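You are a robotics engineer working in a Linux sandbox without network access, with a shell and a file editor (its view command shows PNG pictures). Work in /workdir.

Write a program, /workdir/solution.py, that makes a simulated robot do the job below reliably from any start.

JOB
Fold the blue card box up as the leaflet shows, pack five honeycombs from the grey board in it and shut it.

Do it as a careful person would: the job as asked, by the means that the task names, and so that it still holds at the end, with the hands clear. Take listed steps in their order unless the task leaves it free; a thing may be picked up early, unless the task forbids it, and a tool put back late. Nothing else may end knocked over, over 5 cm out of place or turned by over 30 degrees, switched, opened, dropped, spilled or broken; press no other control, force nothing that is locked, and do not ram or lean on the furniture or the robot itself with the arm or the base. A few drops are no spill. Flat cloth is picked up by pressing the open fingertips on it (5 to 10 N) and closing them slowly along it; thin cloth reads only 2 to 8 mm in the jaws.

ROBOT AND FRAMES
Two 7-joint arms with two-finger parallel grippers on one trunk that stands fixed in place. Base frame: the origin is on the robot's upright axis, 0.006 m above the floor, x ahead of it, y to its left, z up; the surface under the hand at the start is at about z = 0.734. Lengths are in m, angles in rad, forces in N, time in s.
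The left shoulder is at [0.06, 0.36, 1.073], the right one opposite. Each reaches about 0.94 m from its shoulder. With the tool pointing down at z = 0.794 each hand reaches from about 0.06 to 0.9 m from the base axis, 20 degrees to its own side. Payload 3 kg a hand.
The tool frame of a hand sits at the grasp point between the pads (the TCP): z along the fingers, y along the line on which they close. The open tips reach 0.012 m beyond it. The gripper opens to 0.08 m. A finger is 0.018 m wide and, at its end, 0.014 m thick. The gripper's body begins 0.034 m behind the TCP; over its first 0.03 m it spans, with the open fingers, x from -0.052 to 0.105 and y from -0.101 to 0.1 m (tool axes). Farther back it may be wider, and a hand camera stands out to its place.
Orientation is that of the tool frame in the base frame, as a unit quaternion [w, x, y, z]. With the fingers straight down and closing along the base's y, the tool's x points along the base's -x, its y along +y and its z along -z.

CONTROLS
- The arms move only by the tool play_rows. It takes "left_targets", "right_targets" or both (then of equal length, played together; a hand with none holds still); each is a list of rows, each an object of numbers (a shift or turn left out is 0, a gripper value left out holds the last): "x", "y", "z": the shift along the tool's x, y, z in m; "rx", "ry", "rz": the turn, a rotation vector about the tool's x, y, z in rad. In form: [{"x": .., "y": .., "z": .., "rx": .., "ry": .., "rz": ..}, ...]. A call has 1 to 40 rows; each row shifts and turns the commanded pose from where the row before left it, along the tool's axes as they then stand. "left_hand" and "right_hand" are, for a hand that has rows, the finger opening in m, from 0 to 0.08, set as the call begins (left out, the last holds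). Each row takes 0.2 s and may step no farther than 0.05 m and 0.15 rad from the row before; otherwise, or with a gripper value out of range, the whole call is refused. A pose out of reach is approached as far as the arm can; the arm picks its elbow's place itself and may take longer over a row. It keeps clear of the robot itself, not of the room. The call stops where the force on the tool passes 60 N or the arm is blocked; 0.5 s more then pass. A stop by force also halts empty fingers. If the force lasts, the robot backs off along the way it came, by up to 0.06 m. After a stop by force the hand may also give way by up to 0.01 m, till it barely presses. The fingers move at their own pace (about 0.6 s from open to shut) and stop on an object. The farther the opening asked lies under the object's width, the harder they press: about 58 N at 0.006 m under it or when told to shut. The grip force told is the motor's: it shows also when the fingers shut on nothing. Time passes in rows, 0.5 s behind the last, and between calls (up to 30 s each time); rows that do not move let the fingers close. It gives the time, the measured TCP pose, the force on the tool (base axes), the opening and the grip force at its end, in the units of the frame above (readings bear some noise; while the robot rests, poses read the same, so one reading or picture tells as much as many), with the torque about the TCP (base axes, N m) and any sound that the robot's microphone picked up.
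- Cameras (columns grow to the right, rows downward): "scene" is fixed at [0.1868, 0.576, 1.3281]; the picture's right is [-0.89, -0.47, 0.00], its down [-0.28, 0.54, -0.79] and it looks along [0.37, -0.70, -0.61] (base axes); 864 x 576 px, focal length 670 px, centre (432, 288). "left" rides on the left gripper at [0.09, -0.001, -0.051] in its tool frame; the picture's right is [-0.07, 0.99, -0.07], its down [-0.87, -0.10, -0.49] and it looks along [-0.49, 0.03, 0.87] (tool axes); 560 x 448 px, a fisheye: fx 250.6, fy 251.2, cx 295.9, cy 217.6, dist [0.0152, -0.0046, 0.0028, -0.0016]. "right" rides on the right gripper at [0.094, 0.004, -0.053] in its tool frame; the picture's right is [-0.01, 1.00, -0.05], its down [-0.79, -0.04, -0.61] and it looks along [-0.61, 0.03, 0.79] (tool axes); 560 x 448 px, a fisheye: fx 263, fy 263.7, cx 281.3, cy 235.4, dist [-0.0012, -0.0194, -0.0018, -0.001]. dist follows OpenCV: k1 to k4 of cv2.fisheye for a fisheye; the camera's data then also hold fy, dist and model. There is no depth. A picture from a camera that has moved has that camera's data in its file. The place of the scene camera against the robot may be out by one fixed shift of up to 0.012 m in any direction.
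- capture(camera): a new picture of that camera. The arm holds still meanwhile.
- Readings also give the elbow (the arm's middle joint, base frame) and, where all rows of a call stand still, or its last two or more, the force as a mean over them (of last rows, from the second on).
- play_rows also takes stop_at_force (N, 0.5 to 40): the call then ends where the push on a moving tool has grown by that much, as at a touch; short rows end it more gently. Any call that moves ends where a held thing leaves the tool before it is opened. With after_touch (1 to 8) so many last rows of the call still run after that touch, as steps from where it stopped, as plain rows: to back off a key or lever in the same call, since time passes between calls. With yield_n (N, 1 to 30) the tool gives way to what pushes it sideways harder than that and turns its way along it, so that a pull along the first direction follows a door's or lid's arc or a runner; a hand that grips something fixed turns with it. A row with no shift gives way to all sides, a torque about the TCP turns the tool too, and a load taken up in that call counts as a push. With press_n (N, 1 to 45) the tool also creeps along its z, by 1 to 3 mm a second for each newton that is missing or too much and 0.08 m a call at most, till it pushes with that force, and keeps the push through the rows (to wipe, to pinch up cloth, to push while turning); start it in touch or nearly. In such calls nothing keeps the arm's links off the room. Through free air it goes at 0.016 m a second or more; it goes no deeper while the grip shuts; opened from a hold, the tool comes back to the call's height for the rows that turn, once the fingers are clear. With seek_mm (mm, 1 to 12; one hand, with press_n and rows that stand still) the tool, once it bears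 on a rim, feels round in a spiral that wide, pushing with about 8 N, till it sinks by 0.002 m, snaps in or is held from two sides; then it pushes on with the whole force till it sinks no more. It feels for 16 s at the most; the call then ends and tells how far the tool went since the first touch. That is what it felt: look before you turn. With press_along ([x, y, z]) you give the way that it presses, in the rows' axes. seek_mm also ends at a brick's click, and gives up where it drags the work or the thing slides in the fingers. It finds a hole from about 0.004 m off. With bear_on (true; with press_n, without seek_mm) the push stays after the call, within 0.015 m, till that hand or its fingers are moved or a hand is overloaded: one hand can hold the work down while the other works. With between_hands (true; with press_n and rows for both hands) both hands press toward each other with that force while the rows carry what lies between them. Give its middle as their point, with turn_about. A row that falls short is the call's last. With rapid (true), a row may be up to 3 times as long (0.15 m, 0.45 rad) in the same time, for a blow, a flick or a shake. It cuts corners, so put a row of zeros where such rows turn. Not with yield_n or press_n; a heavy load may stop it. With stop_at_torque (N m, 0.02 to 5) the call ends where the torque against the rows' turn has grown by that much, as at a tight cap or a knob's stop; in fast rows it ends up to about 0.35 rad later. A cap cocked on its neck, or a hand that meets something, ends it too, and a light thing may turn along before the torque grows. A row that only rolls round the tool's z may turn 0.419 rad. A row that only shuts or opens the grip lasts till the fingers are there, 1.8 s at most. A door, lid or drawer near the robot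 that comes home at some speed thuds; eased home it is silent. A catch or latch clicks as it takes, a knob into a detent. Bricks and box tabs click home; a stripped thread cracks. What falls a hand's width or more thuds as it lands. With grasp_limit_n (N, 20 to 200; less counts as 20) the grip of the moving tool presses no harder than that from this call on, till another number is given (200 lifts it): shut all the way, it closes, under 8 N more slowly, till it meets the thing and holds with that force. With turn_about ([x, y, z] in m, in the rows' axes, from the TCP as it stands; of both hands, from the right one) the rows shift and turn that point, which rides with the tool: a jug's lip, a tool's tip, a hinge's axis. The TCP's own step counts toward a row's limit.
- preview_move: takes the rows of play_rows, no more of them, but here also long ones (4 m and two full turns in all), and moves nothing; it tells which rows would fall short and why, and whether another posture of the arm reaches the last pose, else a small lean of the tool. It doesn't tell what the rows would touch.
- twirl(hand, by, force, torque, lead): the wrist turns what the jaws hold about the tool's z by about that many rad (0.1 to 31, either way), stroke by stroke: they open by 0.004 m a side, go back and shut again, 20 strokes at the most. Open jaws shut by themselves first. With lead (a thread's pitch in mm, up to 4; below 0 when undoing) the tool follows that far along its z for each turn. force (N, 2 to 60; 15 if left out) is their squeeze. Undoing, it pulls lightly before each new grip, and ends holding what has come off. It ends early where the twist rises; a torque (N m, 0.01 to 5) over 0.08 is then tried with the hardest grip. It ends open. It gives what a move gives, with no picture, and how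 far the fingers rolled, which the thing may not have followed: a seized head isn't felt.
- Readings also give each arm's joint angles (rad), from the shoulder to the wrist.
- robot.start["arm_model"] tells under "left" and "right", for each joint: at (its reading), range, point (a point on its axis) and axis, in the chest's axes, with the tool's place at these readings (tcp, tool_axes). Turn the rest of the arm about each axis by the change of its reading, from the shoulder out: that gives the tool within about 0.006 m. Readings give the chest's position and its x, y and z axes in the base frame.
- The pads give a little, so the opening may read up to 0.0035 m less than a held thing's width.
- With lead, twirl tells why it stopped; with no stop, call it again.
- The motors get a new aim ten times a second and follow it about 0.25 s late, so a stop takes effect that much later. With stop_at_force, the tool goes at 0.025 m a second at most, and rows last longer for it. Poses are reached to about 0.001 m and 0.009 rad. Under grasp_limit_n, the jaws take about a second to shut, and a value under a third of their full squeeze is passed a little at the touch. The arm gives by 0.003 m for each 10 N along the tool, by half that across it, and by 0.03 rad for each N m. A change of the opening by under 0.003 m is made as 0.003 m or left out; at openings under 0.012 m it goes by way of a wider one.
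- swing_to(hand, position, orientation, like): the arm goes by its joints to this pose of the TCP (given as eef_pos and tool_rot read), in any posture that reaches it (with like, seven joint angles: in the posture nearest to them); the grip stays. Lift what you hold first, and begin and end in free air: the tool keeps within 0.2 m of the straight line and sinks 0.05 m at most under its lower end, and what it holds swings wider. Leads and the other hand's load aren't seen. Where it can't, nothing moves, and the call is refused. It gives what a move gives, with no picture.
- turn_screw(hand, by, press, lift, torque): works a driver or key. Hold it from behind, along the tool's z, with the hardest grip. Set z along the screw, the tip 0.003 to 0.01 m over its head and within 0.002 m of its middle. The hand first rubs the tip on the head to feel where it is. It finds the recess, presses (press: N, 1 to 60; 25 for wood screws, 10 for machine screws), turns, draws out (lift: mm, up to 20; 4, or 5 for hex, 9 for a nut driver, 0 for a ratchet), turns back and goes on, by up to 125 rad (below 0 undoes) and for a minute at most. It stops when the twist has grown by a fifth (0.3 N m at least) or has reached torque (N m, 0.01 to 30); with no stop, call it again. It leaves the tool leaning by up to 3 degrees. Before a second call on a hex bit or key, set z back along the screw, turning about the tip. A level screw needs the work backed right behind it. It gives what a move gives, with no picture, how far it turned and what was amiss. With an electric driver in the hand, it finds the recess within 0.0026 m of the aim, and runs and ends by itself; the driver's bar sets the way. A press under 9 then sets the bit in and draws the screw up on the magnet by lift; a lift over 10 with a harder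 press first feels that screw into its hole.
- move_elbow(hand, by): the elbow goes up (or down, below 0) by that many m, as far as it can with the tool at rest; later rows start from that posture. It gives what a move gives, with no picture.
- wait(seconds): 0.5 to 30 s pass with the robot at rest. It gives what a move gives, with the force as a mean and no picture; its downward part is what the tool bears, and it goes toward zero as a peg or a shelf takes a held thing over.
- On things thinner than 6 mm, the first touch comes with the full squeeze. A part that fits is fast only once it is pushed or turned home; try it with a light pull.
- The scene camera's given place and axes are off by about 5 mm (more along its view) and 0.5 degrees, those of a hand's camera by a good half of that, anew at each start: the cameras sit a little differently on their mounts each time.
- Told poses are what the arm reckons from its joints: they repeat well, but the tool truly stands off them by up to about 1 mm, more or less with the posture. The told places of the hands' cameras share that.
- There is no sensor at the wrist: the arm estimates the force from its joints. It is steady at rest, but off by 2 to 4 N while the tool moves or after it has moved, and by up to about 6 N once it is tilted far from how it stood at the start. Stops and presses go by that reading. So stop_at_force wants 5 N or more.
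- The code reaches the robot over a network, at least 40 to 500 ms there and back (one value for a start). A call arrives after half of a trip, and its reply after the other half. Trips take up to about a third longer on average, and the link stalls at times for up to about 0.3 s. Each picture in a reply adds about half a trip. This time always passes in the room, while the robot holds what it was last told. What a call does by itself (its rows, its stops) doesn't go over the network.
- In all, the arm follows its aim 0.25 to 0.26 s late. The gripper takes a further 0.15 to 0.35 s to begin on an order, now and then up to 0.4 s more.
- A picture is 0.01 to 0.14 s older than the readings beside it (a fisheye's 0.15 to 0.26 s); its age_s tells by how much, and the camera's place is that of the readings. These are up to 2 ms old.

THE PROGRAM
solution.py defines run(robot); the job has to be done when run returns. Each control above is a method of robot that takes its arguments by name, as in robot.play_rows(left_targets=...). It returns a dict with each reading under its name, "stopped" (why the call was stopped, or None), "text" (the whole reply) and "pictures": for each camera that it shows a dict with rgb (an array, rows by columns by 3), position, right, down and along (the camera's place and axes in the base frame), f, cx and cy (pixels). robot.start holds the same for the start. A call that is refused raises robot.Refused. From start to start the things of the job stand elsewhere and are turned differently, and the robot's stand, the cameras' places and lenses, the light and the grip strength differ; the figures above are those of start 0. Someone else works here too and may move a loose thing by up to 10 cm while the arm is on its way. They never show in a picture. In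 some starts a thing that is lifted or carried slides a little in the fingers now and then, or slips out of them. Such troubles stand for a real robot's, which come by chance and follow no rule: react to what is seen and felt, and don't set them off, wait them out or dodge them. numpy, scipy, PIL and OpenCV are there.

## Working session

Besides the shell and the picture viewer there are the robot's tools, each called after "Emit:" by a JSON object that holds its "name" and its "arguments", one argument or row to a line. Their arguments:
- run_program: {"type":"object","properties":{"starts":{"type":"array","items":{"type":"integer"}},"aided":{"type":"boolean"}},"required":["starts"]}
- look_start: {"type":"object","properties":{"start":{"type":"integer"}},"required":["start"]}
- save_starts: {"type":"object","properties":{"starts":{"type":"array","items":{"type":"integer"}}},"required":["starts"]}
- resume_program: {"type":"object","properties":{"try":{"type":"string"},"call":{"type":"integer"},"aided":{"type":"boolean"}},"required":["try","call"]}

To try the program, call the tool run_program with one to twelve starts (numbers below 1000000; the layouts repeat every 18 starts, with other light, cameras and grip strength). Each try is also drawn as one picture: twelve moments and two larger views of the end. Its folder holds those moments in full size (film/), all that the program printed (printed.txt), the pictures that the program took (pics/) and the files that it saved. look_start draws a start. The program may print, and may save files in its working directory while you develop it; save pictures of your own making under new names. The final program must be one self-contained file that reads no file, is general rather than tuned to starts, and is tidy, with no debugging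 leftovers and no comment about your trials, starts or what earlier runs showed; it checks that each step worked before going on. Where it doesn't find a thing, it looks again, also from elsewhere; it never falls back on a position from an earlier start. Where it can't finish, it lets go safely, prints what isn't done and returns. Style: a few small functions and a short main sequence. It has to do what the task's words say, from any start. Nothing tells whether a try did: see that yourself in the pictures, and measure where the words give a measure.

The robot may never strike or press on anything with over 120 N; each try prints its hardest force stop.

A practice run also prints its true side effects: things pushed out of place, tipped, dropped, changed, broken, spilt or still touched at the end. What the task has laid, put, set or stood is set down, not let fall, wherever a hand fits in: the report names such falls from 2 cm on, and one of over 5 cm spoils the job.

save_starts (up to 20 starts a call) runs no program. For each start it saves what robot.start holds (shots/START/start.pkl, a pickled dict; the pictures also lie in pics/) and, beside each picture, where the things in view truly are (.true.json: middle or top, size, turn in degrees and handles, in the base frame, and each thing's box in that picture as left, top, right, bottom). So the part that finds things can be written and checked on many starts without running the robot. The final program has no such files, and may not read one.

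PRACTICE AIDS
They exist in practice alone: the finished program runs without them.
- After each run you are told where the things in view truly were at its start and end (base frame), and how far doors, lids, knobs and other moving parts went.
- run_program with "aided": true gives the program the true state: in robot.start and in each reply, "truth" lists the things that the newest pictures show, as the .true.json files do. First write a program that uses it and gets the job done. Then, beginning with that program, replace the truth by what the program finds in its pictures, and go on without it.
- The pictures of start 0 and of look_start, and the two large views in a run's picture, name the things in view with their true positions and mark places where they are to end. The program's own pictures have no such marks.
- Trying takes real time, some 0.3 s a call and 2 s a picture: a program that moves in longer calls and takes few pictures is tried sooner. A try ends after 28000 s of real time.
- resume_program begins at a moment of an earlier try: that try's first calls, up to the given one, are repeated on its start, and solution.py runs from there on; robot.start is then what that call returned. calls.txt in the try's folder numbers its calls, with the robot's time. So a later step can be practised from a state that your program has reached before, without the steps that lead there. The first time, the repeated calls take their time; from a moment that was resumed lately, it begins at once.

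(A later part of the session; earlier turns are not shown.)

```bash
cd /workdir && cat src/a_geo.py src/b_see.py
```

```text
"""Fold the blue card box, pack five honeycombs into it and shut it.

Lengths are in mm, angles in degrees, and poses are 4x4 matrices. The box frame lies on the
table under the middle of the box's floor, with u to the right, v toward the lid and z up.
"""
import re
from contextlib import suppress
from itertools import product

import cv2
import numpy as np
from scipy import ndimage
from scipy.optimize import least_squares
from scipy.spatial.transform import Rotation

LEFT, RIGHT = HANDS = "left", "right"
SIGN = {LEFT: -1, RIGHT: 1}
SHOULDER = {LEFT: np.array([60, 360, 1073]), RIGHT: np.array([60, -360, 1073])}
ELBOW_OUT = [-0.8, 1.2, 1.3, 2.3, -1.45, 1.15, -0.2]  # a posture that keeps the wrists apart
TIP, HEEL = (0, 0, 12), (-9, 0, 12)  # fingertips: their middle, their edge opposite the camera
EYE = (92, 0, -52)  # the hand camera's place on the tool
TABLE = 738  # the rough height of the table, till it has been felt
Z = np.array([0, 0, 1.0])


class Stuck(Exception):
    """A step can't be completed."""


# ---------------------------------------------------------------- poses

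def heading(angle):
    return np.array([np.cos(np.radians(angle)), np.sin(np.radians(angle)), 0])


def turn(axis, angle):
    return Rotation.from_rotvec(np.radians(angle) * np.asarray(axis, float)).as_matrix()


def pose(place, rotation=np.eye(3), point=(0, 0, 0)):
    """The pose with this rotation that puts its own point at the place."""
    matrix = np.eye(4)
    matrix[:3, :3], matrix[:3, 3] = rotation, place - rotation @ point
    return matrix


def level(x, y, z, yaw):
    return pose([x, y, z], turn(Z, yaw))


def tool(place, camera, lean=0, toward=None, point=TIP):
    """A hand pointing down with its camera at a heading, leaning toward it or another heading."""
    down = np.column_stack([heading(camera), heading(camera - 90), -Z])
    axis = heading(90 + (camera if toward is None else toward))
    return pose(place, turn(axis, lean) @ down, point)


def carry(frames, points):
    """Points given in a frame, or in each of many frames, in the outer frame."""
    return points @ np.swapaxes(frames[..., :3, :3], -1, -2) + frames[..., None, :3, 3]


def between(a, b):
    """Shift and rotation vector (rad) from pose a to pose b, along a's axes."""
    step = np.linalg.inv(a) @ b
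    return step[:3, 3], Rotation.from_matrix(step[:3, :3]).as_rotvec()


def blend(a, b, share):
    shift, spin = between(a, b)
    return a @ pose(shift * share, Rotation.from_rotvec(spin * share).as_matrix())


def slack(hand, poses):
    """How far the wrist stays inside the shell that the arm reaches with ease."""
    span = np.linalg.norm(poses[..., :3, 3] - 207 * poses[..., :3, 2] - SHOULDER[hand], axis=-1)
    return np.minimum(span - 350, 775 - span)


# ---------------------------------------------------------------- the card

def blank():
    """Panels of the flat blank: parent, point on the crease, heading away from it, outline."""
    def both(*half):
        return [*half, *((-u, v) for u, v in half[::-1])]

    panels = {
        "floor": (None, (0, 76.5), 270, both((81.5, -76.5), (81.5, 76.5))),
        "front": ("floor", (0, -76.5), 270, both((83, -121.7), (83, -76.5))),
        "top": ("front", (0, -121.7), 270, both((79.5, -128.4), (79.5, -121.7))),
        "inner": ("top", (0, -128.4), 270, both((29, -171.3), (29, -174), (62, -174),
                                                (62, -171.3), (76.5, -171.3), (79, -128.4))),
        "back": ("floor", (0, 76.5), 90, both((81, 76.5), (81, 121.5))),
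        "lid": ("back", (0, 121.5), 90, both((77.2, 121.5), (77.2, 264.5))),
        "flap": ("lid", (0, 264.5), 90, both((73, 264.5), (60.5, 302)))}
    pairs = {
        "side": ("floor", (81.5, 0), 0,
                 [(81.5, -73.3), (126.5, -73.3), (126.5, 73.3), (81.5, 73.3)]),
        "back ear": ("{} side", (100, 73.3), 90,
                     [(83, 73.3), (125.3, 73.3), (125.3, 107), (115.5, 124.5), (83, 124.5)]),
        "front ear": ("{} side", (100, -73.3), 270,
                      [(83, -132.5), (115.5, -132.5), (125.3, -112), (125.3, -73.3), (83, -73.3)]),
        "wing": ("lid", (77.2, 0), 0, [(77.2, 126), (87, 131), (96, 139), (105, 151),
                                       (114.5, 170), (114.5, 245), (77.2, 258)])}
    for (name, (parent, (u, v), away, outline)), (side, s) in product(pairs.items(), SIGN.items()):
        panels[f"{side} {name}"] = (parent.format(side), (s * u, v), 90 + s * (away - 90),
                                    [(s * a, b) for a, b in outline[::s]])
    return panels


PANELS = blank()


def outlines(folds, spacing=6):
    """For each panel, points along its edge and their outward normals, with creases at these angles."""
    frames = {None: np.eye(4)}
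    for name, (parent, crease, away, outline) in PANELS.items():
        hinge, bend = np.r_[crease, 1.5], turn(heading(away - 90), folds.get(name, 0))
        frames[name] = frame = frames[parent] @ pose(hinge, bend, hinge)
        face = 2.3 if frame[2, 2] > 0.99 else 0
        corners, marks = carry(frame, np.insert(np.array(outline, float), 2, face, axis=1)), []
        for corner, side in zip(corners, np.roll(corners, -1, 0) - corners):
            length = np.linalg.norm(side)
            count, normal = int(length / spacing + 0.51), np.cross(side, frame[:3, 2]) / length
            marks += [(corner + side * (i + 0.5) / count, normal) for i in range(count)]
        yield np.array(marks)


def edges(folds, spacing=6):
    return np.vstack(list(outlines(folds, spacing))).swapaxes(0, 1)


# ---------------------------------------------------------------- seeing

def colours(rgb, tints):
    """Three layers: card (+1) against table (-1), surely one of these two, and honeycomb.

    The tints of card and table are gathered in a list, from a camera's first three pictures.
    """
    smooth = cv2.GaussianBlur(np.float32(rgb), (0, 0), 1) + 3
    chroma = np.log(smooth[..., ::2] / smooth[..., 1:2])
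    if len(tints) < 3:
        lit = chroma[smooth[..., 1] >= min(35, np.median(smooth[..., 1]))]
        tints.append([np.median(lit[hue >= np.percentile(hue, rank)], axis=0)
                      for hue, rank in ((lit @ [-1, 1], 98), (lit @ [-1, -1], 80))])
    card, table = np.median(tints, axis=0)
    card = [min(card[0], table[0]), max(card[1], table[1] + 0.35)]
    wax = (chroma[..., 0] > -0.1) & (chroma[..., 1] < table[1] - 0.22) & (smooth[..., 0] > 35)
    share = np.maximum(chroma @ np.linalg.pinv([card, table]), 0)
    share[wax | (smooth[..., 1] < 15) | (share.sum(2) < 0.45)] = 0
    clear = share.any(2) & (chroma @ [1, 0.4] < 0.65 * table @ [1, 0.4]) | (share[..., 0] > 0.5)
    return np.float32([np.clip(share @ [2.5, -2.5], -1, 1), clear, wax])


class View:
    """A picture that can be asked what it shows at points of the room."""

    def __init__(self, name, picture, mounts, tints):
        self.name, self.lens, self.mounts = name, picture, mounts
        self.eye = np.array(picture["position"]) * 1000
        self.axes = np.array([picture["right"], picture["down"], picture["along"]]).T
        self.card, self.clear, self.wax = colours(picture["rgb"], tints[name])

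    def pixels(self, points):
        error, lens = self.mounts[self.name], self.lens
        rays = ((points - self.eye) @ self.axes - error[:3]) @ turn(error[3:], 0.1)
        radius = np.hypot(rays[..., 0], rays[..., 1]) + 1e-9
        angle = np.arctan2(radius, np.maximum(rays[..., 2], 1e-3))
        bent = angle * np.polyval([*lens["dist"][::-1], 1], angle ** 2) if "dist" in lens \
            else np.tan(angle)
        row = lens["cy"] + lens.get("fy", lens["f"]) * rays[..., 1] * bent / radius
        column = lens["cx"] + lens["f"] * rays[..., 0] * bent / radius
        return np.array([row, column])

    def shows(self, layer, points):
        return ndimage.map_coordinates(layer, self.pixels(points), order=1)

    def covers(self, frame, folds):
        """The pixels of card, less those of table, that a box in this state would cover."""
        shadow = np.zeros(self.card.shape, np.uint8)
        for marks in outlines(folds):
            cv2.fillPoly(shadow, [np.int32(self.pixels(carry(frame, marks[:, 0]))[::-1].T.copy())], 1)
        return self.card[shadow > 0].sum()


def match(views, frames, folds, reach, spacing=6):
    """How many mm of the box's outline the views confirm, less those that they refute."""
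    points, normals = edges(folds, spacing)
    total = 0
    for view in views:
        inner, outer = (view.shows(view.card, carry(frames, points + d * normals))
                        for d in (-reach, reach))
        total += ((inner > 0.5) & (outer < -0.5)).sum(-1) - (inner < -0.5).sum(-1)
    return total * spacing


def search(views, folds, middle, span, yaws):
    """The box's rough place (x, y, z, yaw), tried on a grid about a guess of the card's middle."""
    steps = np.arange(-span, span + 1, 12)
    places = [np.r_[middle + [dx, dy, 0] - 65 * heading(yaw + 90), yaw]
              for yaw, dx, dy in product(yaws, steps, steps)]
    frames = np.array([level(*place) for place in places])
    return places[np.argmax(match(views, frames, folds, 10, 20))]


def refine(views, folds, place, cameras=(), height=False):
    """Fit the box's place to the card's edges; also its height or cameras' mounts, if asked."""
    (points, normals), free = edges(folds), np.array([1, 1, height, 1])
    # A creased back wall creeps, so its angle is fitted too, in the height's stead.
    sway = edges({name: angle + (name == "back") for name, angle in folds.items()})[0] - points

    def profiles(values, reach):
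        views[0].mounts.update(zip(cameras, values[4:].reshape(-1, 6)))
        strips = normals[:, None] * np.linspace(-reach, reach, 9)[:, None]
        strips = carry(level(*place + free * values[:4]), strips + (points + values[2] * sway)[:, None])
        return np.vstack([view.shows(view.card, strips) for view in views])

    def misfit(values, reach, good):
        return np.r_[profiles(values, reach)[good].mean(1) * reach, values * 0.3]

    def slopes(values, *args):
        return np.transpose([misfit(values + d, *args) - misfit(values - d, *args)
                             for d in np.eye(len(values)) * 0.1]) / 0.2

    values = np.zeros(4 + 6 * len(cameras))
    for reach in 16, 9, 5:
        across = profiles(values, reach)
        good = (across[:, 0] > 0.5) & (across[:, -1] < -0.5)
        values = least_squares(misfit, values, slopes, loss="soft_l1", max_nfev=12, ftol=1e-3,
                               args=(reach, good)).x
    profiles(values, 5)
    return place + free * values[:4]


class Table:
    """A map of the table: its rim, the things on it and the middle of the blank."""
    CELL, CORNER = 5, np.array([100, -700])

    def __init__(self, views, z):
        flat = self.CORNER + self.CELL * np.moveaxis(np.mgrid[:200, :300], 0, -1)
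        grid = np.insert(flat * 1.0, 2, z, axis=-1)
        seen = np.array([view.shows(view.card, grid) for view in views])
        blue = ndimage.gaussian_filter((seen > 0.5).any(0) * 1.0, 110 / self.CELL)
        self.middle = grid.reshape(-1, 3)[blue.argmax()]
        clear = [view.shows(view.clear, grid) > 0.5 for view in views if view.name in HANDS]
        clear = self.patches(ndimage.binary_closing(np.any(clear, axis=0)), 5, 200000)
        if not clear.any():
            raise Stuck("the table isn't in view")
        hull = cv2.convexHull(cv2.findNonZero(np.uint8(clear)))
        top = cv2.fillConvexPoly(np.zeros(clear.shape), hull, 1) > 0
        self.rim, self.room = self.depth(top), self.depth(~self.patches(top & ~clear, 3, 12000))
        wax = np.mean([view.shows(view.wax, grid + 28 * Z) for view in views], axis=0)
        spots = ndimage.white_tophat(wax * (self.room < 0), 13)
        self.board = grid.reshape(-1, 3)[ndimage.gaussian_filter(spots, 60 / self.CELL).argmax()]

    def depth(self, mask):
        return (ndimage.distance_transform_edt(mask) - ndimage.distance_transform_edt(~mask)) * self.CELL

    def patches(self, mask, thinnest, area):
        labels, _ = ndimage.label(ndimage.binary_opening(mask, iterations=thinnest))
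        return (labels > 0) & (np.bincount(labels.ravel())[labels] * self.CELL ** 2 > area)

    def least(self, layer, points):
        """The smallest distance, in the layer rim or room, of each set of points."""
        cells = np.moveaxis((points[..., :2] - self.CORNER) / self.CELL, -1, 0)
        return ndimage.map_coordinates(layer, cells, order=1, mode="nearest").min(-1)


def honeycombs(view, frame, middle, span=170):
    """Middle, heading of a flat and width of each amber hexagon on a level with a point."""
    def square(half):
        return np.insert(np.moveaxis(np.mgrid[-half:half + 1, -half:half + 1], 0, -1), 2, 0, axis=-1)

    grid = middle + square(span)
    red, green, blue = (view.shows(layer, carry(frame, grid))
                        for layer in cv2.split(np.float32(view.lens["rgb"])))
    amber = 1.5 * np.log(red + 20) - 0.5 * np.log(blue + 20)
    slope = np.array(np.gradient(ndimage.gaussian_filter(amber, 1.2)))
    slope /= np.hypot(*slope) + 0.012
    inflow = -np.gradient(slope[0], axis=0) - np.gradient(slope[1], axis=1)
    shapes, scores, found = list(product(range(0, 60, 4), range(28, 45, 2))), [], []
    for flat, width in shapes:
        radius = np.max([square(27) @ heading(flat + a) for a in range(0, 360, 60)], axis=0)
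        scores.append(cv2.filter2D(inflow, -1, np.clip(width / 2 + 0.5 - radius, 0, 1) / 3.46 / width))
    best = np.max(scores, axis=0) * (ndimage.uniform_filter(red - 0.88 * green, 15) > 0)
    while best.max() > 0.7:
        i, j = np.unravel_index(best.argmax(), best.shape)
        found.append((grid[i, j] * [1, 1, 0], *shapes[np.argmax([score[i, j] for score in scores])]))
        best[np.linalg.norm(grid - grid[i, j], axis=-1) < 27] = 0
    return found
```

```bash
cd /workdir && cat src/c_bot.py
```

```text
# ---------------------------------------------------------------- the robot

class Bot:
    """The robot and what it knows of the box. Its moves are given in the box frame."""

    def __init__(self, robot):
        self.robot, self.told = robot, robot.start
        self.mounts = {name: np.zeros(6) for name in ("scene", *HANDS)}
        self.tints = {name: [] for name in self.mounts}
        self.place, self.folds, self.table = np.zeros(4), {}, None
        self.aims, self.holds, self.pin, self.heard = {}, {}, None, ""
        self.settle(*HANDS)

    @property
    def frame(self):
        return level(*self.place)

    def local(self, poses):
        return np.linalg.inv(self.frame) @ poses

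    def moved(self, frame):
        self.place = np.r_[frame[:3, 3], self.place[3] + np.degrees(between(self.frame, frame)[1][2])]

    def measured(self, hand):
        rotation = Rotation.from_quat(np.roll(self.told[f"{hand}_tool_rot"], -1))
        return pose(np.array(self.told[f"{hand}_eef_pos"]) * 1000, rotation.as_matrix())

    def tip(self, hand, point=TIP):
        return carry(self.local(self.measured(hand)), np.array(point))[0]

    def width(self, hand):
        return self.told[f"{hand}_width"] * 1000

    def settle(self, *hands):
        self.aims.update({hand: self.measured(hand) for hand in hands})

    def play(self, paths, step, width=None, **options):
        """Lead hands through poses by step mm a row. Returns why they stopped short, if they did."""
        marks = list(zip(*([self.aims[hand], *self.frame @ np.reshape(path, (-1, 4, 4))]
                           for hand, path in paths.items())))
        rows = []
        for starts, ends in zip(marks, marks[1:]):
            count = 1 + int(max(max(np.linalg.norm(shift) / step, np.linalg.norm(spin) / 0.14)
                                for shift, spin in map(between, starts, ends)))
            rows += [[blend(a, b, (i + 1) / count) for a, b in zip(starts, ends)]
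                     for i in range(count)]
        for first in range(0, len(rows), 40):
            orders = {f"{hand}_hand": float(width) / 1000 for hand in paths if width is not None}
            for hand, poses in zip(paths, zip(*rows[first:first + 40])):
                orders[f"{hand}_targets"] = [
                    dict(zip(("x", "y", "z", "rx", "ry", "rz"), np.r_[shift / 1000, spin].tolist()))
                    for shift, spin in map(between, (self.aims[hand], *poses), poses)]
                self.aims[hand] = poses[-1]
            self.told = self.robot.play_rows(**orders, **options)
            self.heard += self.told.get("heard", "")
            trouble = self.told["stopped"] or next((k for k in self.told if "out of reach" in k), "")
            if trouble:
                self.settle(*paths)
                if "passed its limit" in trouble:
                    self.settle(*HANDS)
                    raise Stuck(trouble)
                slipped = re.search(r"row (\d+).*held thing left", trouble)
                if not slipped:
                    return trouble
                rest = self.local(np.swapaxes(rows[first + int(slipped[1]) - 1:], 0, 1))
                return self.play(dict(zip(paths, rest)), step, width, **options)

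    def move(self, hand, path, step=30, width=None, **options):
        trouble = self.play({hand: path}, step, width, **options)
        if trouble:
            raise Stuck(trouble)

    def ease(self, hand, path, step=5, width=None, limit=35):
        """A slow move that gives up where it meets more than limit N."""
        self.move(hand, path, step, width, stop_at_force=limit)

    def shifted(self, hand, by):
        return pose(by) @ self.local(self.aims[hand])

    def touch(self, hand, lowest=-8, force=6):
        """Go down till the fingertips bear on something, and return its height."""
        if not self.play({hand: self.shifted(hand, (lowest - self.tip(hand)[2]) * Z)}, 3,
                         stop_at_force=force):
            raise Stuck(f"the {hand} hand found nothing under it")
        return self.tip(hand)[2]

    def wait(self, seconds):
        self.told = self.robot.wait(seconds=seconds)

    def swing(self, hand, target):
        quaternion = np.roll(Rotation.from_matrix(target[:3, :3]).as_quat(), 1)
        self.told = self.robot.swing_to(hand=hand, position=(target[:3, 3] / 1000).tolist(),
                                        orientation=quaternion.tolist(), like=ELBOW_OUT)
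        self.settle(hand)

    def press(self, hand, force, seconds):
        """Push down, slanting toward the shoulder since the arm gives outward. Returns the way back."""
        back = (SHOULDER[hand] - self.aims[hand][:3, 3]) * [1, 1, 0]
        way = self.aims[hand][:3, :3].T @ (0.29 * back / np.linalg.norm(back) - 0.96 * Z)
        self.move(hand, [self.shifted(hand, 0 * Z)] * 5 * seconds, press_n=force,
                  bear_on=True, press_along=way.tolist())
        self.settle(hand)
        return pose(-way * force / 2.2)

    def relax(self, hand, back):
        self.move(hand, self.local(self.aims[hand] @ back), 6)
        self.settle(hand)

    def hold(self, pin):
        """Pin the card to the table."""
        hand, grip, force, width = pin
        self.move(hand, [pose(90 * Z) @ grip, pose(60 * Z) @ grip], width=width)
        if self.touch(hand) > 12:
            raise Stuck(f"the {hand} hand came down on a wall")
        self.holds[hand], self.pin = self.press(hand, force, 1), pin

    def release(self):
        self.pin, self.folds["floor"] = None, 0
        while self.holds:
            self.relax(*self.holds.popitem())
        self.rise()

    def let_go(self):
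        """Set down what a hand carries, loosen the grips and get clear."""
        for hand in HANDS:
            grips = self.told[f"{hand}_gripper_force"] > 10 and 1 < self.width(hand) < 60
            if grips and hand not in self.holds:
                self.play({hand: self.shifted(hand, -self.tip(hand)[2] * Z)}, 3, stop_at_force=6)
                self.play({hand: [self.shifted(hand, Z)] * 4}, 3, self.width(hand) + 10)
        self.release()

    def rise(self):
        """Lift the hands that hold nothing down clear of the box, and name them."""
        free = [hand for hand in (RIGHT, LEFT) if hand not in self.holds]
        for hand in free:
            if self.tip(hand)[2] < 110:
                self.move(hand, self.shifted(hand, (120 - self.tip(hand)[2]) * Z), 40)
        return free

    def withdraw(self):
        """Take the free hands out to their sides, from where they overlook the box."""
        x, y, z = np.clip(self.place[0], 480, 600), np.clip(self.place[1], -60, 260), self.place[2]
        free = self.rise()
        for hand in free:
            post = tool([x, y + 30 - 205 * SIGN[hand], z + 190], 180 + 70 * SIGN[hand])
            if not np.allclose(post, self.aims[hand], atol=9):
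                self.move(hand, self.local(post), 40)
        return free

    def see(self, *cameras):
        return [View(name, self.robot.capture(camera=name)["pictures"][name], self.mounts, self.tints)
                for name in cameras]

    def overview(self):
        return self.see("scene", *self.withdraw())

    def look(self):
        """Find the box anew, also where it has been moved, and return the views."""
        views = self.overview()
        middle, yaw = self.place[:3] + 65 * heading(self.place[3] + 90), self.place[3]
        rough = search(views, self.folds, middle, 120, yaw + np.arange(-20, 21, 5))
        places = [refine(views, self.folds, place) for place in (self.place, rough)]
        frames = np.array([level(*place) for place in places])
        edge = match(views, frames, self.folds, 6)
        area = [sum(view.covers(frame, self.folds) for view in views) for frame in frames]
        self.place = places[int(edge[1] > edge[0] + 200 and area[1] > area[0])]
        return views

    def unmoved(self, tolerance):
        """Whether the box is seen where it was; with a hand on it, too little shows for more."""
        known = self.place
        self.look()
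        seen, self.place = self.place, known
        return np.linalg.norm((seen - known) * [1, 1, 0, 2]) < tolerance


def survey(bot):
    """Map the table and find the blank, with pictures from more places till it is found."""
    views = [View(*shot, bot.mounts, bot.tints) for shot in bot.told["pictures"].items()]
    for x, y in (480, 100), (600, 0), (450, 200):
        for hand in HANDS:
            bot.swing(hand, tool([x, y - 290 * SIGN[hand], TABLE + 280], 180))
        views += bot.see("scene", *HANDS)
        rough = search(views[-3:], {}, Table(views[-3:], TABLE).middle, 60, range(-220, 140, 5))
        bot.place = refine(views[-3:], {}, rough, height=True)
        if match(views[-3:], bot.frame, {}, 12) > 1000:
            views += bot.look()
            bot.table = Table(views, bot.place[2])
            bot.place = refine(views[-6:], {}, bot.place, list(bot.mounts))
            return True
    raise Stuck("the flat box isn't in view")


def calibrate(bot):
    """Feel the table's height, and learn the cameras' mounts from views of the flat blank."""
    secure(bot, FOR_TRAY)
    views, heights = [], []
    for hand, s in SIGN.items():
        bot.move(hand, tool([20 * s, -20 * s, 25], 225 + 90 * s), width=0)
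        heights.append(bot.touch(hand, -20) - 3)
        for camera, height in (-65, 130), (0, 200), (55, 130):
            bot.move(hand, tool([20 * s, 40 - 60 * s, height], 220 + (90 + camera) * s), 40, 80)
            views += bot.see(hand)
        bot.withdraw()
    bot.place[2] += np.mean(heights)
    views += bot.see(*bot.mounts)
    bot.place = refine(views, {}, bot.place, list(bot.mounts))
    return match(views[-3:], bot.frame, {}, 4) > 600


# ---------------------------------------------------------------- sliding the box

NOTCHES = (88, -146.5, 315), (114, 139.5, 24), (82, 272, 45)  # u, v and the heading out


def best_place(bot, station):
    """Where the box has room and both arms can do a station's work; its own place if that will do."""
    places = np.array([bot.place, *product(range(420, 661, 10), range(-40, 321, 10),
                                           [bot.place[2]], station["yaws"])])
    frames, table = np.array([level(*place) for place in places]), bot.table
    fingers, palms = (carry(frames, np.insert(station[k], 2, 0, axis=1)) for k in ("fingers", "palms"))
    margins = [table.least(table.rim, fingers), table.least(table.room, fingers) - 10,
               table.least(table.room, palms),
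               table.least(table.room, carry(frames, edges(station["folds"], 30)[0])) - 10]
    margins += [slack(hand, frames @ tool([u, v, 0], 0)) for hand, u, v in station["wrists"]]
    detour = np.linalg.norm((places - station["ideal"]) * [1, 1, 0, 8], axis=1)
    scores = np.minimum(np.min(margins, axis=0), 20) - 0.05 * detour
    best = places[scores.argmax()]
    off = np.linalg.norm((best - bot.place) * [1, 1, 0, 4])
    return bot.place if off < (40 if scores[0] > scores.max() - 12 else 12) else best


def best_route(bot, goal):
    """Frames on a way to the goal that is bowed so as to keep the card off other things."""
    shares, table = np.linspace(0, 1, 41)[:, None], bot.table
    bows = np.array(list(product(range(-120, 121, 20), range(-120, 121, 20), [0], [0])))
    routes = np.array([[level(*place) for place in bot.place + shares * (goal - bot.place) * [1, 1, 0, 1]
                        + np.sin(np.pi * shares) * bow] for bow in bows])
    card = carry(routes, edges(bot.folds, 20)[0])
    wants = [2 * (30 - table.least(table.room, card)), -0.3 * table.least(table.rim, card)]
    wants += [-slack(hand, pose([0, 45 - 85 * s, 0]) @ routes @ tool(0 * Z, 0)) for hand, s in SIGN.items()]
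    return routes[np.argmin((np.maximum(wants, 0) ** 2).sum((0, 2)) + 0.1 * (bows ** 2).sum(1))]


def best_notches(bot, route):
    """A notch of the blank and its way out for each hand, and how far they can follow the route."""
    choices, table = [], bot.table
    for s, (one, other) in product((-1, 1), ((0, 1), (1, 0), (1, 1), (0, 2), (2, 0))):
        notches, margins, worth = {}, [], 0.5 if 2 in (one, other) else 1
        for hand, side, (u, v, out) in (LEFT, -s, NOTCHES[one]), (RIGHT, s, NOTCHES[other]):
            notches[hand] = tool([side * u, v, 0.7], 90 - 90 * side), heading(out) * [side, 1, 1]
            path = route @ notches[hand][0]
            margins += [slack(hand, path) + 10, 4 * table.least(table.rim, path[:, None, :3, 3]),
                        100 + 200 * path[:, :3, 0] @ heading(180 + 100 * SIGN[hand])]
            worth *= 1 if table.least(table.room, path[:1, :3, 3]) > 35 else 0.1
        across = route @ (notches[LEFT][0] - notches[RIGHT][0])[:, 3]
        margin = np.min(margins + [across[:, 1] - 130], axis=0)
        count = np.argmin(np.r_[margin > 0, False])
        if count > 1:
            choices.append((count * worth, margin[:count].min(), notches, route[:count]))
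    if not choices:
        raise Stuck("the box lies out of reach")
    return max(choices, key=lambda choice: choice[:2])[2:]


def slide(bot, route):
    """Lead the flat blank along between fingertips that skim the table in two of its notches."""
    notches, route = best_notches(bot, route)
    for hand, (grip, out) in notches.items():
        bot.move(hand, [pose(9 * out + z * Z) @ grip for z in (100, 55)], width=0)
    heights = [bot.touch(hand, -25) for hand in HANDS]
    if np.ptp(heights) < 2.5:
        grips = {hand: pose(z * Z) @ notches[hand][0] for hand, z in zip(HANDS, heights)}
        bot.play({hand: bot.local(route) @ grips[hand] for hand in HANDS}, 6, stop_at_force=25)
        bot.moved(bot.aims[RIGHT] @ np.linalg.inv(notches[RIGHT][0]))
    bot.play({hand: [bot.shifted(hand, 8 * out + z * Z) for z in (2, 30)]
              for hand, (_, out) in notches.items()}, 10)


def drag(bot, route):
    """Lead the box along by a side wall: the right one, unless the left is needed for reach."""
    grips = [tool([81.5 * SIGN[side], -40, 25], 270) for side in (RIGHT, LEFT)
             if bot.folds.get(f"{side} side", 0) > 60]
    grip = max(grips, key=lambda grip: min(*slack(RIGHT, route @ grip), 20))
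    bot.move(RIGHT, [pose(z * Z) @ grip for z in (80, 35)], width=40)
    bot.ease(RIGHT, grip, limit=8)
    bot.move(RIGHT, [grip] * 5, width=0)
    if not 1 < bot.width(RIGHT) < 6:
        raise Stuck("the side wall isn't between the fingers")
    bot.move(RIGHT, bot.local(route[::2]) @ grip, 12)
    bot.moved(route[-1])
    bot.move(RIGHT, [grip] * 5 + [pose(40 * Z) @ grip], width=22)


def secure(bot, station, hold=None):
    """See that the box lies at a station and, where a hold is given, is pinned down by it."""
    for tolerance in range(8, 20):
        if hold and hold is bot.pin and bot.unmoved(tolerance):
            return
        bot.release()
        bot.look()
        goal = best_place(bot, station)
        if goal is not bot.place:
            (drag if bot.folds.get("right side", 0) > 60 else slide)(bot, best_route(bot, goal))
        elif not hold:
            return
        else:
            bot.hold(hold)
            if hold is ON_LID or hold is ON_LID_ASIDE:  # these tip the tray up by the back wall's bend
                bot.folds["floor"] = bot.folds.get("back", 0)
    raise Stuck("the box can't be brought to a place to work at")
```

```bash
cd /workdir && cat src/d_fold.py src/e_pack.py src/f_main.py
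```

```text
# ---------------------------------------------------------------- folding

def feel_edge(bot, hand, edge, out, width=0):
    """Set a fingertip on the table against the card's edge; return the offset from its pose."""
    outside = pose(9 * out) @ edge
    bot.move(hand, [pose(90 * Z) @ outside, pose(45 * Z) @ outside], width=width)
    bot.ease(hand, pose(8 * Z) @ outside, limit=8)
    offset = bot.touch(hand) * Z
    if offset[2] > 2.2:
        raise Stuck("the finger came down on the card, not beside it")
    for depth in range(2, 15, 3):
        bot.move(hand, pose(offset - depth * out) @ edge, 3)
        beyond = (bot.tip(hand, 0 * Z) - edge[:3, 3]) @ out
        if beyond + depth > 2:
            return offset + beyond * out
    return offset  # the edge is off the table already


def crease(bot, hand, name, root, angle, cameras, seconds=7):
    """Lift a panel by its edge and bend it to an angle; it springs back by about 40 %."""
    away, outline = PANELS[name][2:]
    out, root, first = heading(away), np.r_[root, 0.0], int(bot.folds.get(name, 0))
    depth = max((outline - root[:2]) @ out[:2])
    flank = np.array([0, 14 * np.sign(heading(cameras[0] + 90) @ out), 12])
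    pusher = flank if cameras[0] == cameras[1] else np.array(HEEL)

    def arc(a, bite=4.5):
        share, radius = np.interp(a, [65, 105], [0, 1]), depth - np.interp(a, [50, 85], [bite, 9])
        return tool(root + radius * heading(a) @ [out, Z, Z], np.interp(share, [0, 1], cameras),
                    np.interp(a, [10, 50], [0, 14]), away, flank + share * (pusher - flank))

    if first < 20:
        first, root = 0, root + feel_edge(bot, hand, arc(0, 0), out)
    else:
        bot.move(hand, [pose(20 * out + z * Z) @ arc(first) for z in (70, 35)], width=0)
        bot.ease(hand, pose(20 * out) @ arc(first), limit=8)
    bot.ease(hand, [arc(a) for a in range(angle, first - 1, -5)][::-1])
    bot.wait(seconds)
    bot.move(hand, [arc(a) for a in range(angle, 59, -15)] + [pose(15 * out + 50 * Z) @ arc(60)], 12)


def fold_side(bot, hand):
    s = SIGN[hand]
    crease(bot, hand, f"{hand} side", (81.5 * s, -45 * s), 150, (-90 * s, 90 - 90 * s))


def fold_ears(bot, hand):
    """Sweep the two ears at this hand's end of the box in with the pads of the open fingers."""
    end = -SIGN[hand]
    for s in -end, end:
        def push(u, v, z=11):
            return tool([s * (u - 38), end * v, z], 90 * end, 10, point=HEEL)

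        bot.move(hand, [push(122, 105, 95), push(122, 105, 60)], width=76)
        bot.ease(hand, push(122, 105), limit=8)
        sweep = [push(*[84, 73.3] + 46 * heading(90 + a)[:2]) for a in range(-30, 91, 10)]
        bot.ease(hand, sweep + [push(38, 45)] * 15, limit=25)
        bot.move(hand, [push(38, 100), push(38, 105, 70)], 15)


def fold_back_ears(bot):
    """These must end clear of the back wall's crease, so each is also squeezed toward its side."""
    fold_ears(bot, LEFT)
    for s in 1, -1:
        def astride(u, v, z=10):
            return tool([s * u, v, z], 90, 10, point=HEEL)

        bot.move(LEFT, [astride(78, 105, 70), astride(78, 105, 30)], width=42)
        bot.ease(LEFT, [astride(78, 105), astride(78, 42)], limit=20)
        bot.move(LEFT, [astride(74, 42)] * 35, 1, width=20)
        bot.play({LEFT: astride(74, 95)}, 8, 25)
        bot.move(LEFT, [astride(74, 95), astride(74, 100, 70)], 15)


def fold_front(bot):
    """Raise the front wall, crease its top onto the ears, and tuck the inner wall in behind them."""
    flank, pad = (0, -30.5, 12), (0, -16.5, 12)

    def hand(v, z, lean, point, tilt=10):
        return pose([24, v, z] + offset, turn([0, 1, 0], tilt) @ tool(Z, 0, lean, 270)[:3, :3], point)

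    def lift(a, bite=0):
        v, z, _ = heading(a) * (np.interp(a, [0, 15, 65, 92], [91.5, 92, 91, 84]) - bite)
        share = np.interp(a, [5, 50], [0, 1])
        return hand(-76.5 - v, z, 20 * share, flank, 10 * share)

    def roll(a):
        v, z, _ = heading(a) * np.interp(a, [0, 90], [43, 36])
        return hand(v - 73, z + 48, 20, flank)

    def astride(*widths):
        for width in widths:
            bot.move(RIGHT, [hand(-78, min(43, 60 - width / 2), 30, (0, width / 2, 12))] * 2, 5, width)

    offset = 0 * Z
    if "inner" in bot.folds:  # creased already, but sprung open
        bot.move(RIGHT, [hand(-125, z, 30, flank) for z in (130, 80)], width=33)
        bot.ease(RIGHT, [hand(v, 55.5, 30, flank) for v in (-125, -60)])
        astride(33)
    else:
        offset = feel_edge(bot, RIGHT, lift(0, -3.3), heading(270), 33)
        bot.move(RIGHT, [lift(0), lift(10), lift(5), lift(3, -9), lift(0, -9), lift(0)], 3)
        bot.ease(RIGHT, [lift(a) for a in range(5, 91, 5)] + [roll(a) for a in range(75, 29, -15)])
        astride(33, 26, 20, 14)
        bot.move(RIGHT, hand(-83, 49, 10, TIP), 3, 22)
        bot.relax(RIGHT, bot.press(RIGHT, 35, 7))
        if bot.tip(RIGHT)[2] < 12:
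            raise Stuck("the front wall slipped off the finger")
        bot.folds.update(top=88, inner=92)
        astride(22, 33)
    tuck = (-54, 58, 25), (-50, 42, 20), (-49, 31, 10), (-48.5, 23, 0), (-48.5, 14, 0)
    bot.ease(RIGHT, [hand(*mark, pad) for mark in tuck] + [hand(-49.5, 4, 0, pad, 0)], 2, limit=30)
    latch(bot, offset)


def latch(bot, offset):
    """Pinch the inner wall's foot over the slots, draw it down into them, and feel if it stays."""
    def pad(v, z):
        return tool([24, v, z] + offset, 0, point=(0, -10.5, 12))

    for width, v, z, rows in (27, -66, 5, 2), (20, -70, 6, 2), (0, -73.5, 8, 30):
        bot.move(RIGHT, [tool([24, v, z] + offset, 0)] * rows, width=width)
    for push in 0, 2, 4:
        for v, z, step in (-77 - push, 15, 1.5), (-77 - push, 4 - push, 0.6), (-63, 7, 2):
            bot.play({RIGHT: pad(v, z)}, step, 21)
        if bot.heard.count("click") > 1:
            break
    bot.move(RIGHT, [pad(-62, 12), pad(-62, 65)], 10)
    bot.move(RIGHT, [tool([24, -66, 65] + offset, 0)] * 4, width=0)
    bot.touch(RIGHT, 30, 25)


def fold_wing(bot, side):
    crease(bot, LEFT, f"{side} wing", (77.2 * SIGN[side], 236), 155, (90, 90))


def tilt_flap(bot):
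    """Lift the flap just so far that the lid can be taken by it."""
    crease(bot, LEFT, "flap", (0, 264.5), 65, (180, 180), 2)


def fold_flap(bot):
    crease(bot, LEFT, "flap", (0, 264.5), 155, (180, 90))


def fold_back(bot, lean, last):
    """Draw the lid up by its flap, which bends the back wall's crease only; let go at angle last."""
    def arc(a, radius=189.5):
        v, z, _ = radius * heading(a)
        return tool([50, 76.5 + v, 1.5 + z], 180, lean + 0.3 * a, 270, (0, 0, 19 - lean / 3))

    over = pose([0, -0.8 * lean, 0]) @ arc(0, 188)
    bot.move(LEFT, [pose(90 * Z) @ over, pose(45 * Z) @ over], width=50 + lean)
    bot.ease(LEFT, over, limit=8)
    bot.move(LEFT, arc(0, 188), 4)
    bot.move(LEFT, [arc(0, 188)] * 5, width=0)
    if not 1 < bot.width(LEFT) < 6:
        raise Stuck("the flap isn't between the fingers")
    bot.move(LEFT, [arc(a) for a in range(2, 87, 4)], 8)
    bot.wait(6 if last else 0.5)
    bot.move(LEFT, [arc(a) for a in range(last, 86, 6)][::-1], 20)
    bot.move(LEFT, [arc(last)] * 4, width=50 + lean)
    bot.move(LEFT, [pose([0, 15 - last / 2, 45]) @ arc(last), tool([0, 200, 230], 180)], 15)


# ---------------------------------------------------------------- packing and shutting

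SLOTS = np.array([(0, 6, 0), (-29, 42, 0), (29, 42, 0), (-29, -30, 0), (29, -30, 0)], float)


def peer(bot, spot, height):
    """The honeycombs that the right hand's camera sees from straight above a spot."""
    posts = [tool(spot + height * Z, camera, -15, point=EYE) for camera in range(340, 180, -30)]
    bot.play({RIGHT: max(posts, key=lambda post: min(slack(RIGHT, bot.frame @ post), 25))}, 40)
    bot.settle(RIGHT)
    return [comb for comb in honeycombs(bot.see(RIGHT)[0], bot.frame, spot)
            if bot.table.least(bot.table.rim, carry(bot.frame, comb[0])) > 0]


def find_loose(bot):
    """Honeycombs outside the tray, sought over the board first and then farther round it."""
    board = carry(bot.local(np.eye(4)), bot.table.board)[0] * [1, 1, 0]
    for spot in board, board / 2, *(board + 110 * heading(a) for a in range(0, 360, 90)):
        loose = [comb for comb in peer(bot, spot + 36 * Z, 200) if max(abs(comb[0])) > 85]
        if loose:
            return loose
    raise Stuck("no honeycomb is in view")


def best_grasp(bot, comb, others):
    """The room beside the fingers, the camera's heading and the lean for the best pair of flats."""
    middle, flat, width = comb
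    walls = edges(bot.folds)[0]
    things = [(point, 12) for point in walls[walls[:, 2] > 20]]
    things += [(other, size * 0.55) for other, _, size in others if np.linalg.norm(other - middle) > 15]

    def worth(camera, lean):
        room = min(max(abs((point - middle) @ heading(camera + 90)) - width / 2 - 14,
                       abs((point - middle) @ heading(camera)) - 9) - size for point, size in things)
        reach = slack(RIGHT, bot.frame @ tool(middle + 40 * Z, camera, lean))
        return min(room, 15) + min(reach, 0) / 3 - abs(lean) / 10 - abs(camera - 250) / 100

    cameras = 150 + (flat - 60) % 60 + np.array([0, 60, 120])
    return max((worth(*choice), *choice) for choice in product(cameras, (0, -9, -18)))


def move_comb(bot, comb, others, slot):
    """Take a honeycomb by two flats and set it down in a slot, or back if that isn't free."""
    middle, _, width = comb
    room, camera, lean = best_grasp(bot, comb, others)
    bot.move(RIGHT, [tool(middle + z * Z, camera, lean) for z in (90, 58)], width=width + np.clip(room, 8, 14))
    foot = bot.touch(RIGHT)
    if foot > 27:
        raise Stuck("the fingers came down on something")
    grip = tool(middle + (foot + 5) * Z, camera, lean)
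    bot.move(RIGHT, grip, 5)
    bot.move(RIGHT, [grip] * 7, width=0, grasp_limit_n=25)
    for spot, facing, floor in (slot, 270, 3), (middle, camera, foot):
        bot.move(RIGHT, [bot.shifted(RIGHT, (62 - bot.tip(RIGHT)[2]) * Z),
                         tool(spot + 62 * Z, facing, lean)], 20)
        if bot.width(RIGHT) < 12:
            raise Stuck("no honeycomb is between the fingers")
        if bot.touch(RIGHT) < floor + 14:
            break
    bot.move(RIGHT, [bot.shifted(RIGHT, 0.5 * Z)] * 4, width=bot.width(RIGHT) + 7)
    bot.move(RIGHT, bot.shifted(RIGHT, 60 * Z), 15)


def pack(bot):
    """Look at the tray and fill one more of its slots. Returns whether all five lay well already."""
    bot.release()
    bot.look()
    inside = [comb for comb in peer(bot, 21 * Z, 170) if max(abs(comb[0])) <= 85]
    if sum(max(abs(comb[0] - SLOTS[0])) < 48 for comb in inside) >= 5:
        return True
    astray = [comb for comb in inside if abs(SLOTS - comb[0]).max(1).min() >= 12]
    loose = astray or find_loose(bot)
    spot = max(loose, key=lambda comb: best_grasp(bot, comb, loose + inside))[0]
    taken = [middle for middle, _, _ in inside if middle is not spot]
    slot = max(SLOTS, key=lambda slot: min([38] + [np.linalg.norm(middle - slot) for middle in taken]))
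    near = peer(bot, spot + 36 * Z, 140) or loose
    comb = min(near, key=lambda comb: np.linalg.norm(comb[0] - spot))
    move_comb(bot, comb, near + loose + inside, slot)


def shut(bot):
    """The left palm rolls the lid over; a right finger backs the box, then tucks the flap in."""
    def back(v, z, lean=30):
        return tool([45, v, z], 180, lean, 90, (0, -14, 12))

    def front(v, z, lean=15):
        return tool([100, v, z], 270, lean, point=HEEL)

    creased = bot.folds.get("lid", 0) > 20
    roll = [(150, 30), (85, 30)] if creased else [(170, 80), (110, 85), (85, 70)]
    bot.move(LEFT, [back(340, 200, 5), back(340, 50, 12)], width=0)
    bot.ease(LEFT, back(340, 8, 12), limit=8)
    bot.move(RIGHT, [front(-92, 110), front(-92, 60, 26)], width=80, grasp_limit_n=200)
    bot.ease(RIGHT, [front(-92, 36, 26), front(-79, 36, 26)], limit=10)
    bot.ease(LEFT, [back(305, 8, 12), back(250, 30, 25), *(back(*mark) for mark in roll), back(79, 40),
                    back(79, 39, 21), back(79, 37, 12), back(79, 31, 0)], limit=15)
    bot.move(RIGHT, [front(-105, 36, 26), front(-100, 90)], 15)
    bot.ease(RIGHT, [front(-78, 90), front(-70, 82), front(-60, 78)], limit=15)
    if bot.play({LEFT: [back(79, 31, -6), back(79, 31, -12)],
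                 RIGHT: [front(-62.5, 63), front(-66, 55)]}, 3, stop_at_force=15):
        raise Stuck("the flap doesn't go in behind the front wall")
    bot.move(RIGHT, [front(-100, 60), front(-160, 100)], 15)
    bot.ease(LEFT, back(84, 31, -20), 2, limit=15)
    bot.touch(LEFT, 25)
    bot.wait(12)
    bot.move(LEFT, back(86, 40, -18), 3)
    bot.move(LEFT, [back(90, 48, -10), back(150, 120, 0)], 15)


# ---------------------------------------------------------------- the job

# Stations: where the arms work best, and the points of the box frame that their work needs.
FOR_TRAY = {"ideal": (540, 130, 0, -40), "yaws": range(-50, -29, 5), "folds": {},
            "fingers": [(-160, 45), (160, -45), (0, -190), (0, -225), (-82, -77), (125, -135)],
            "palms": [(-240, 45), (190, 125)],
            "wrists": [(LEFT, -185, 45), (LEFT, 70, 160), (RIGHT, 185, -45), (RIGHT, -70, -160),
                       (RIGHT, 35, -245)]}
FOR_LID = {"ideal": (535, 80, 0, -10), "yaws": range(-25, 6, 5),
           "folds": {name: 90 for name in PANELS if re.search("side|ear|front", name)},
           "fingers": [(-148, 236), (148, 236), (0, 330), (-82, -77)],
           "palms": [(-235, 236), (235, 236), (0, 450)],
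           "wrists": [(LEFT, -165, 236), (LEFT, 165, 236), (LEFT, 0, 400), (RIGHT, -18, 88)]}

# Holds: which hand pins the card, how, with how many N and how wide open.
LEFT_ON_FLOOR = LEFT, tool([-34, 46, 3], 135, 11), 33, 34
RIGHT_ON_FLOOR = RIGHT, tool([34, -46, 3], 315, 11), 33, 34
LEFT_AT_BACK = LEFT, tool([-20, 50, 3], 115, 11), 33, 34
RIGHT_AT_FRONT = RIGHT, tool([20, -50, 3], 295, 11), 33, 34
ON_LID = RIGHT, tool([0, 153, 3], 270, 18, 255), 42, 26
ON_LID_ASIDE = RIGHT, tool([-16, 153, 3], 270, 18, 255), 42, 26
IN_TRAY = RIGHT, tool([-38, -42, 3], 270, 4), 30, 20

# Folds: station, hold, the move with its arguments, and the angles that it leaves.
FOLDS = [
    (FOR_TRAY, LEFT_ON_FLOOR, (fold_side, RIGHT), {"right side": 85}),
    (FOR_TRAY, RIGHT_ON_FLOOR, (fold_side, LEFT), {"left side": 85}),
    (FOR_TRAY, RIGHT_AT_FRONT, (fold_back_ears,), {"left back ear": 90, "right back ear": 90}),
    (FOR_TRAY, LEFT_AT_BACK, (fold_ears, RIGHT), {"left front ear": 76, "right front ear": 76}),
    (FOR_TRAY, LEFT_ON_FLOOR, (fold_front,), {"front": 90}),
    (FOR_LID, ON_LID, (tilt_flap,), {"flap": 35}),
    (FOR_LID, IN_TRAY, (fold_back, -22, 0), {"back": 9, "flap": 30}),
    (FOR_LID, ON_LID, (fold_wing, LEFT), {"left wing": 90}),
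    (FOR_LID, ON_LID_ASIDE, (fold_wing, RIGHT), {"right wing": 90}),
    (FOR_LID, ON_LID_ASIDE, (fold_flap,), {"flap": 92}),
    (FOR_LID, IN_TRAY, (fold_back, 0, 52), {"back": 38, "flap": 54})]
SHUT = FOR_LID, None, (shut,), {"back": 88, "lid": 92, "flap": 88, "left wing": 90, "right wing": 90}


def gauge(bot, angles):
    """Read creases' angles from the pictures; where they can't be seen, the given ones count."""
    def fit(folds):
        return (sum(view.covers(bot.frame, {**bot.folds, **folds}) for view in views)
                - 8 * sum(abs(folds[name] - angle) for name, angle in angles.items()))

    views = bot.see(*bot.rise()) + bot.overview()
    best = max(({name: angle * share for name, angle in angles.items()} for share in (1, 0.5)), key=fit)
    for name, angle in [*angles.items()] * 2:
        best = max(({**best, name: a} for a in range(angle % 3, max(angle, 60) + 1, 3)), key=fit)
    bot.folds.update(best)
    return all(best[name] > angle - 25 for name, angle in angles.items())


def fold(bot, station, hold, action, angles):
    """Make one fold and tell whether it took."""
    secure(bot, station, hold)
    try:
        action[0](bot, *action[1:])
    except Stuck:
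        bot.let_go()
        gauge(bot, angles)
        raise
    return gauge(bot, angles)


def persist(bot, tries, step, *args):
    """Repeat a step till it tells that it has worked, letting go after each mishap."""
    for _ in range(tries):
        try:
            if step(bot, *args):
                return
        except Stuck as trouble:
            print("Mishap:", trouble)
            with suppress(Stuck):
                bot.let_go()
    raise Stuck(f"no success in {tries} tries")


def run(robot):
    bot = Bot(robot)
    steps = [("find the box", 1, survey), ("lay it ready", 3, calibrate),
             *(("fold the " + " and ".join(step[3]), 4, fold, *step) for step in FOLDS),
             ("pack the honeycombs", 15, pack), ("shut the box", 4, fold, *SHUT)]
    try:
        while steps:
            persist(bot, *steps[0][1:])
            del steps[0]
        print("The box is folded, packed and shut.")
    except (Stuck, robot.Refused) as trouble:
        print(f"Not done ({trouble}):", "; ".join(step[0] for step in steps))
        with suppress(Stuck, robot.Refused):
            bot.let_go()
```

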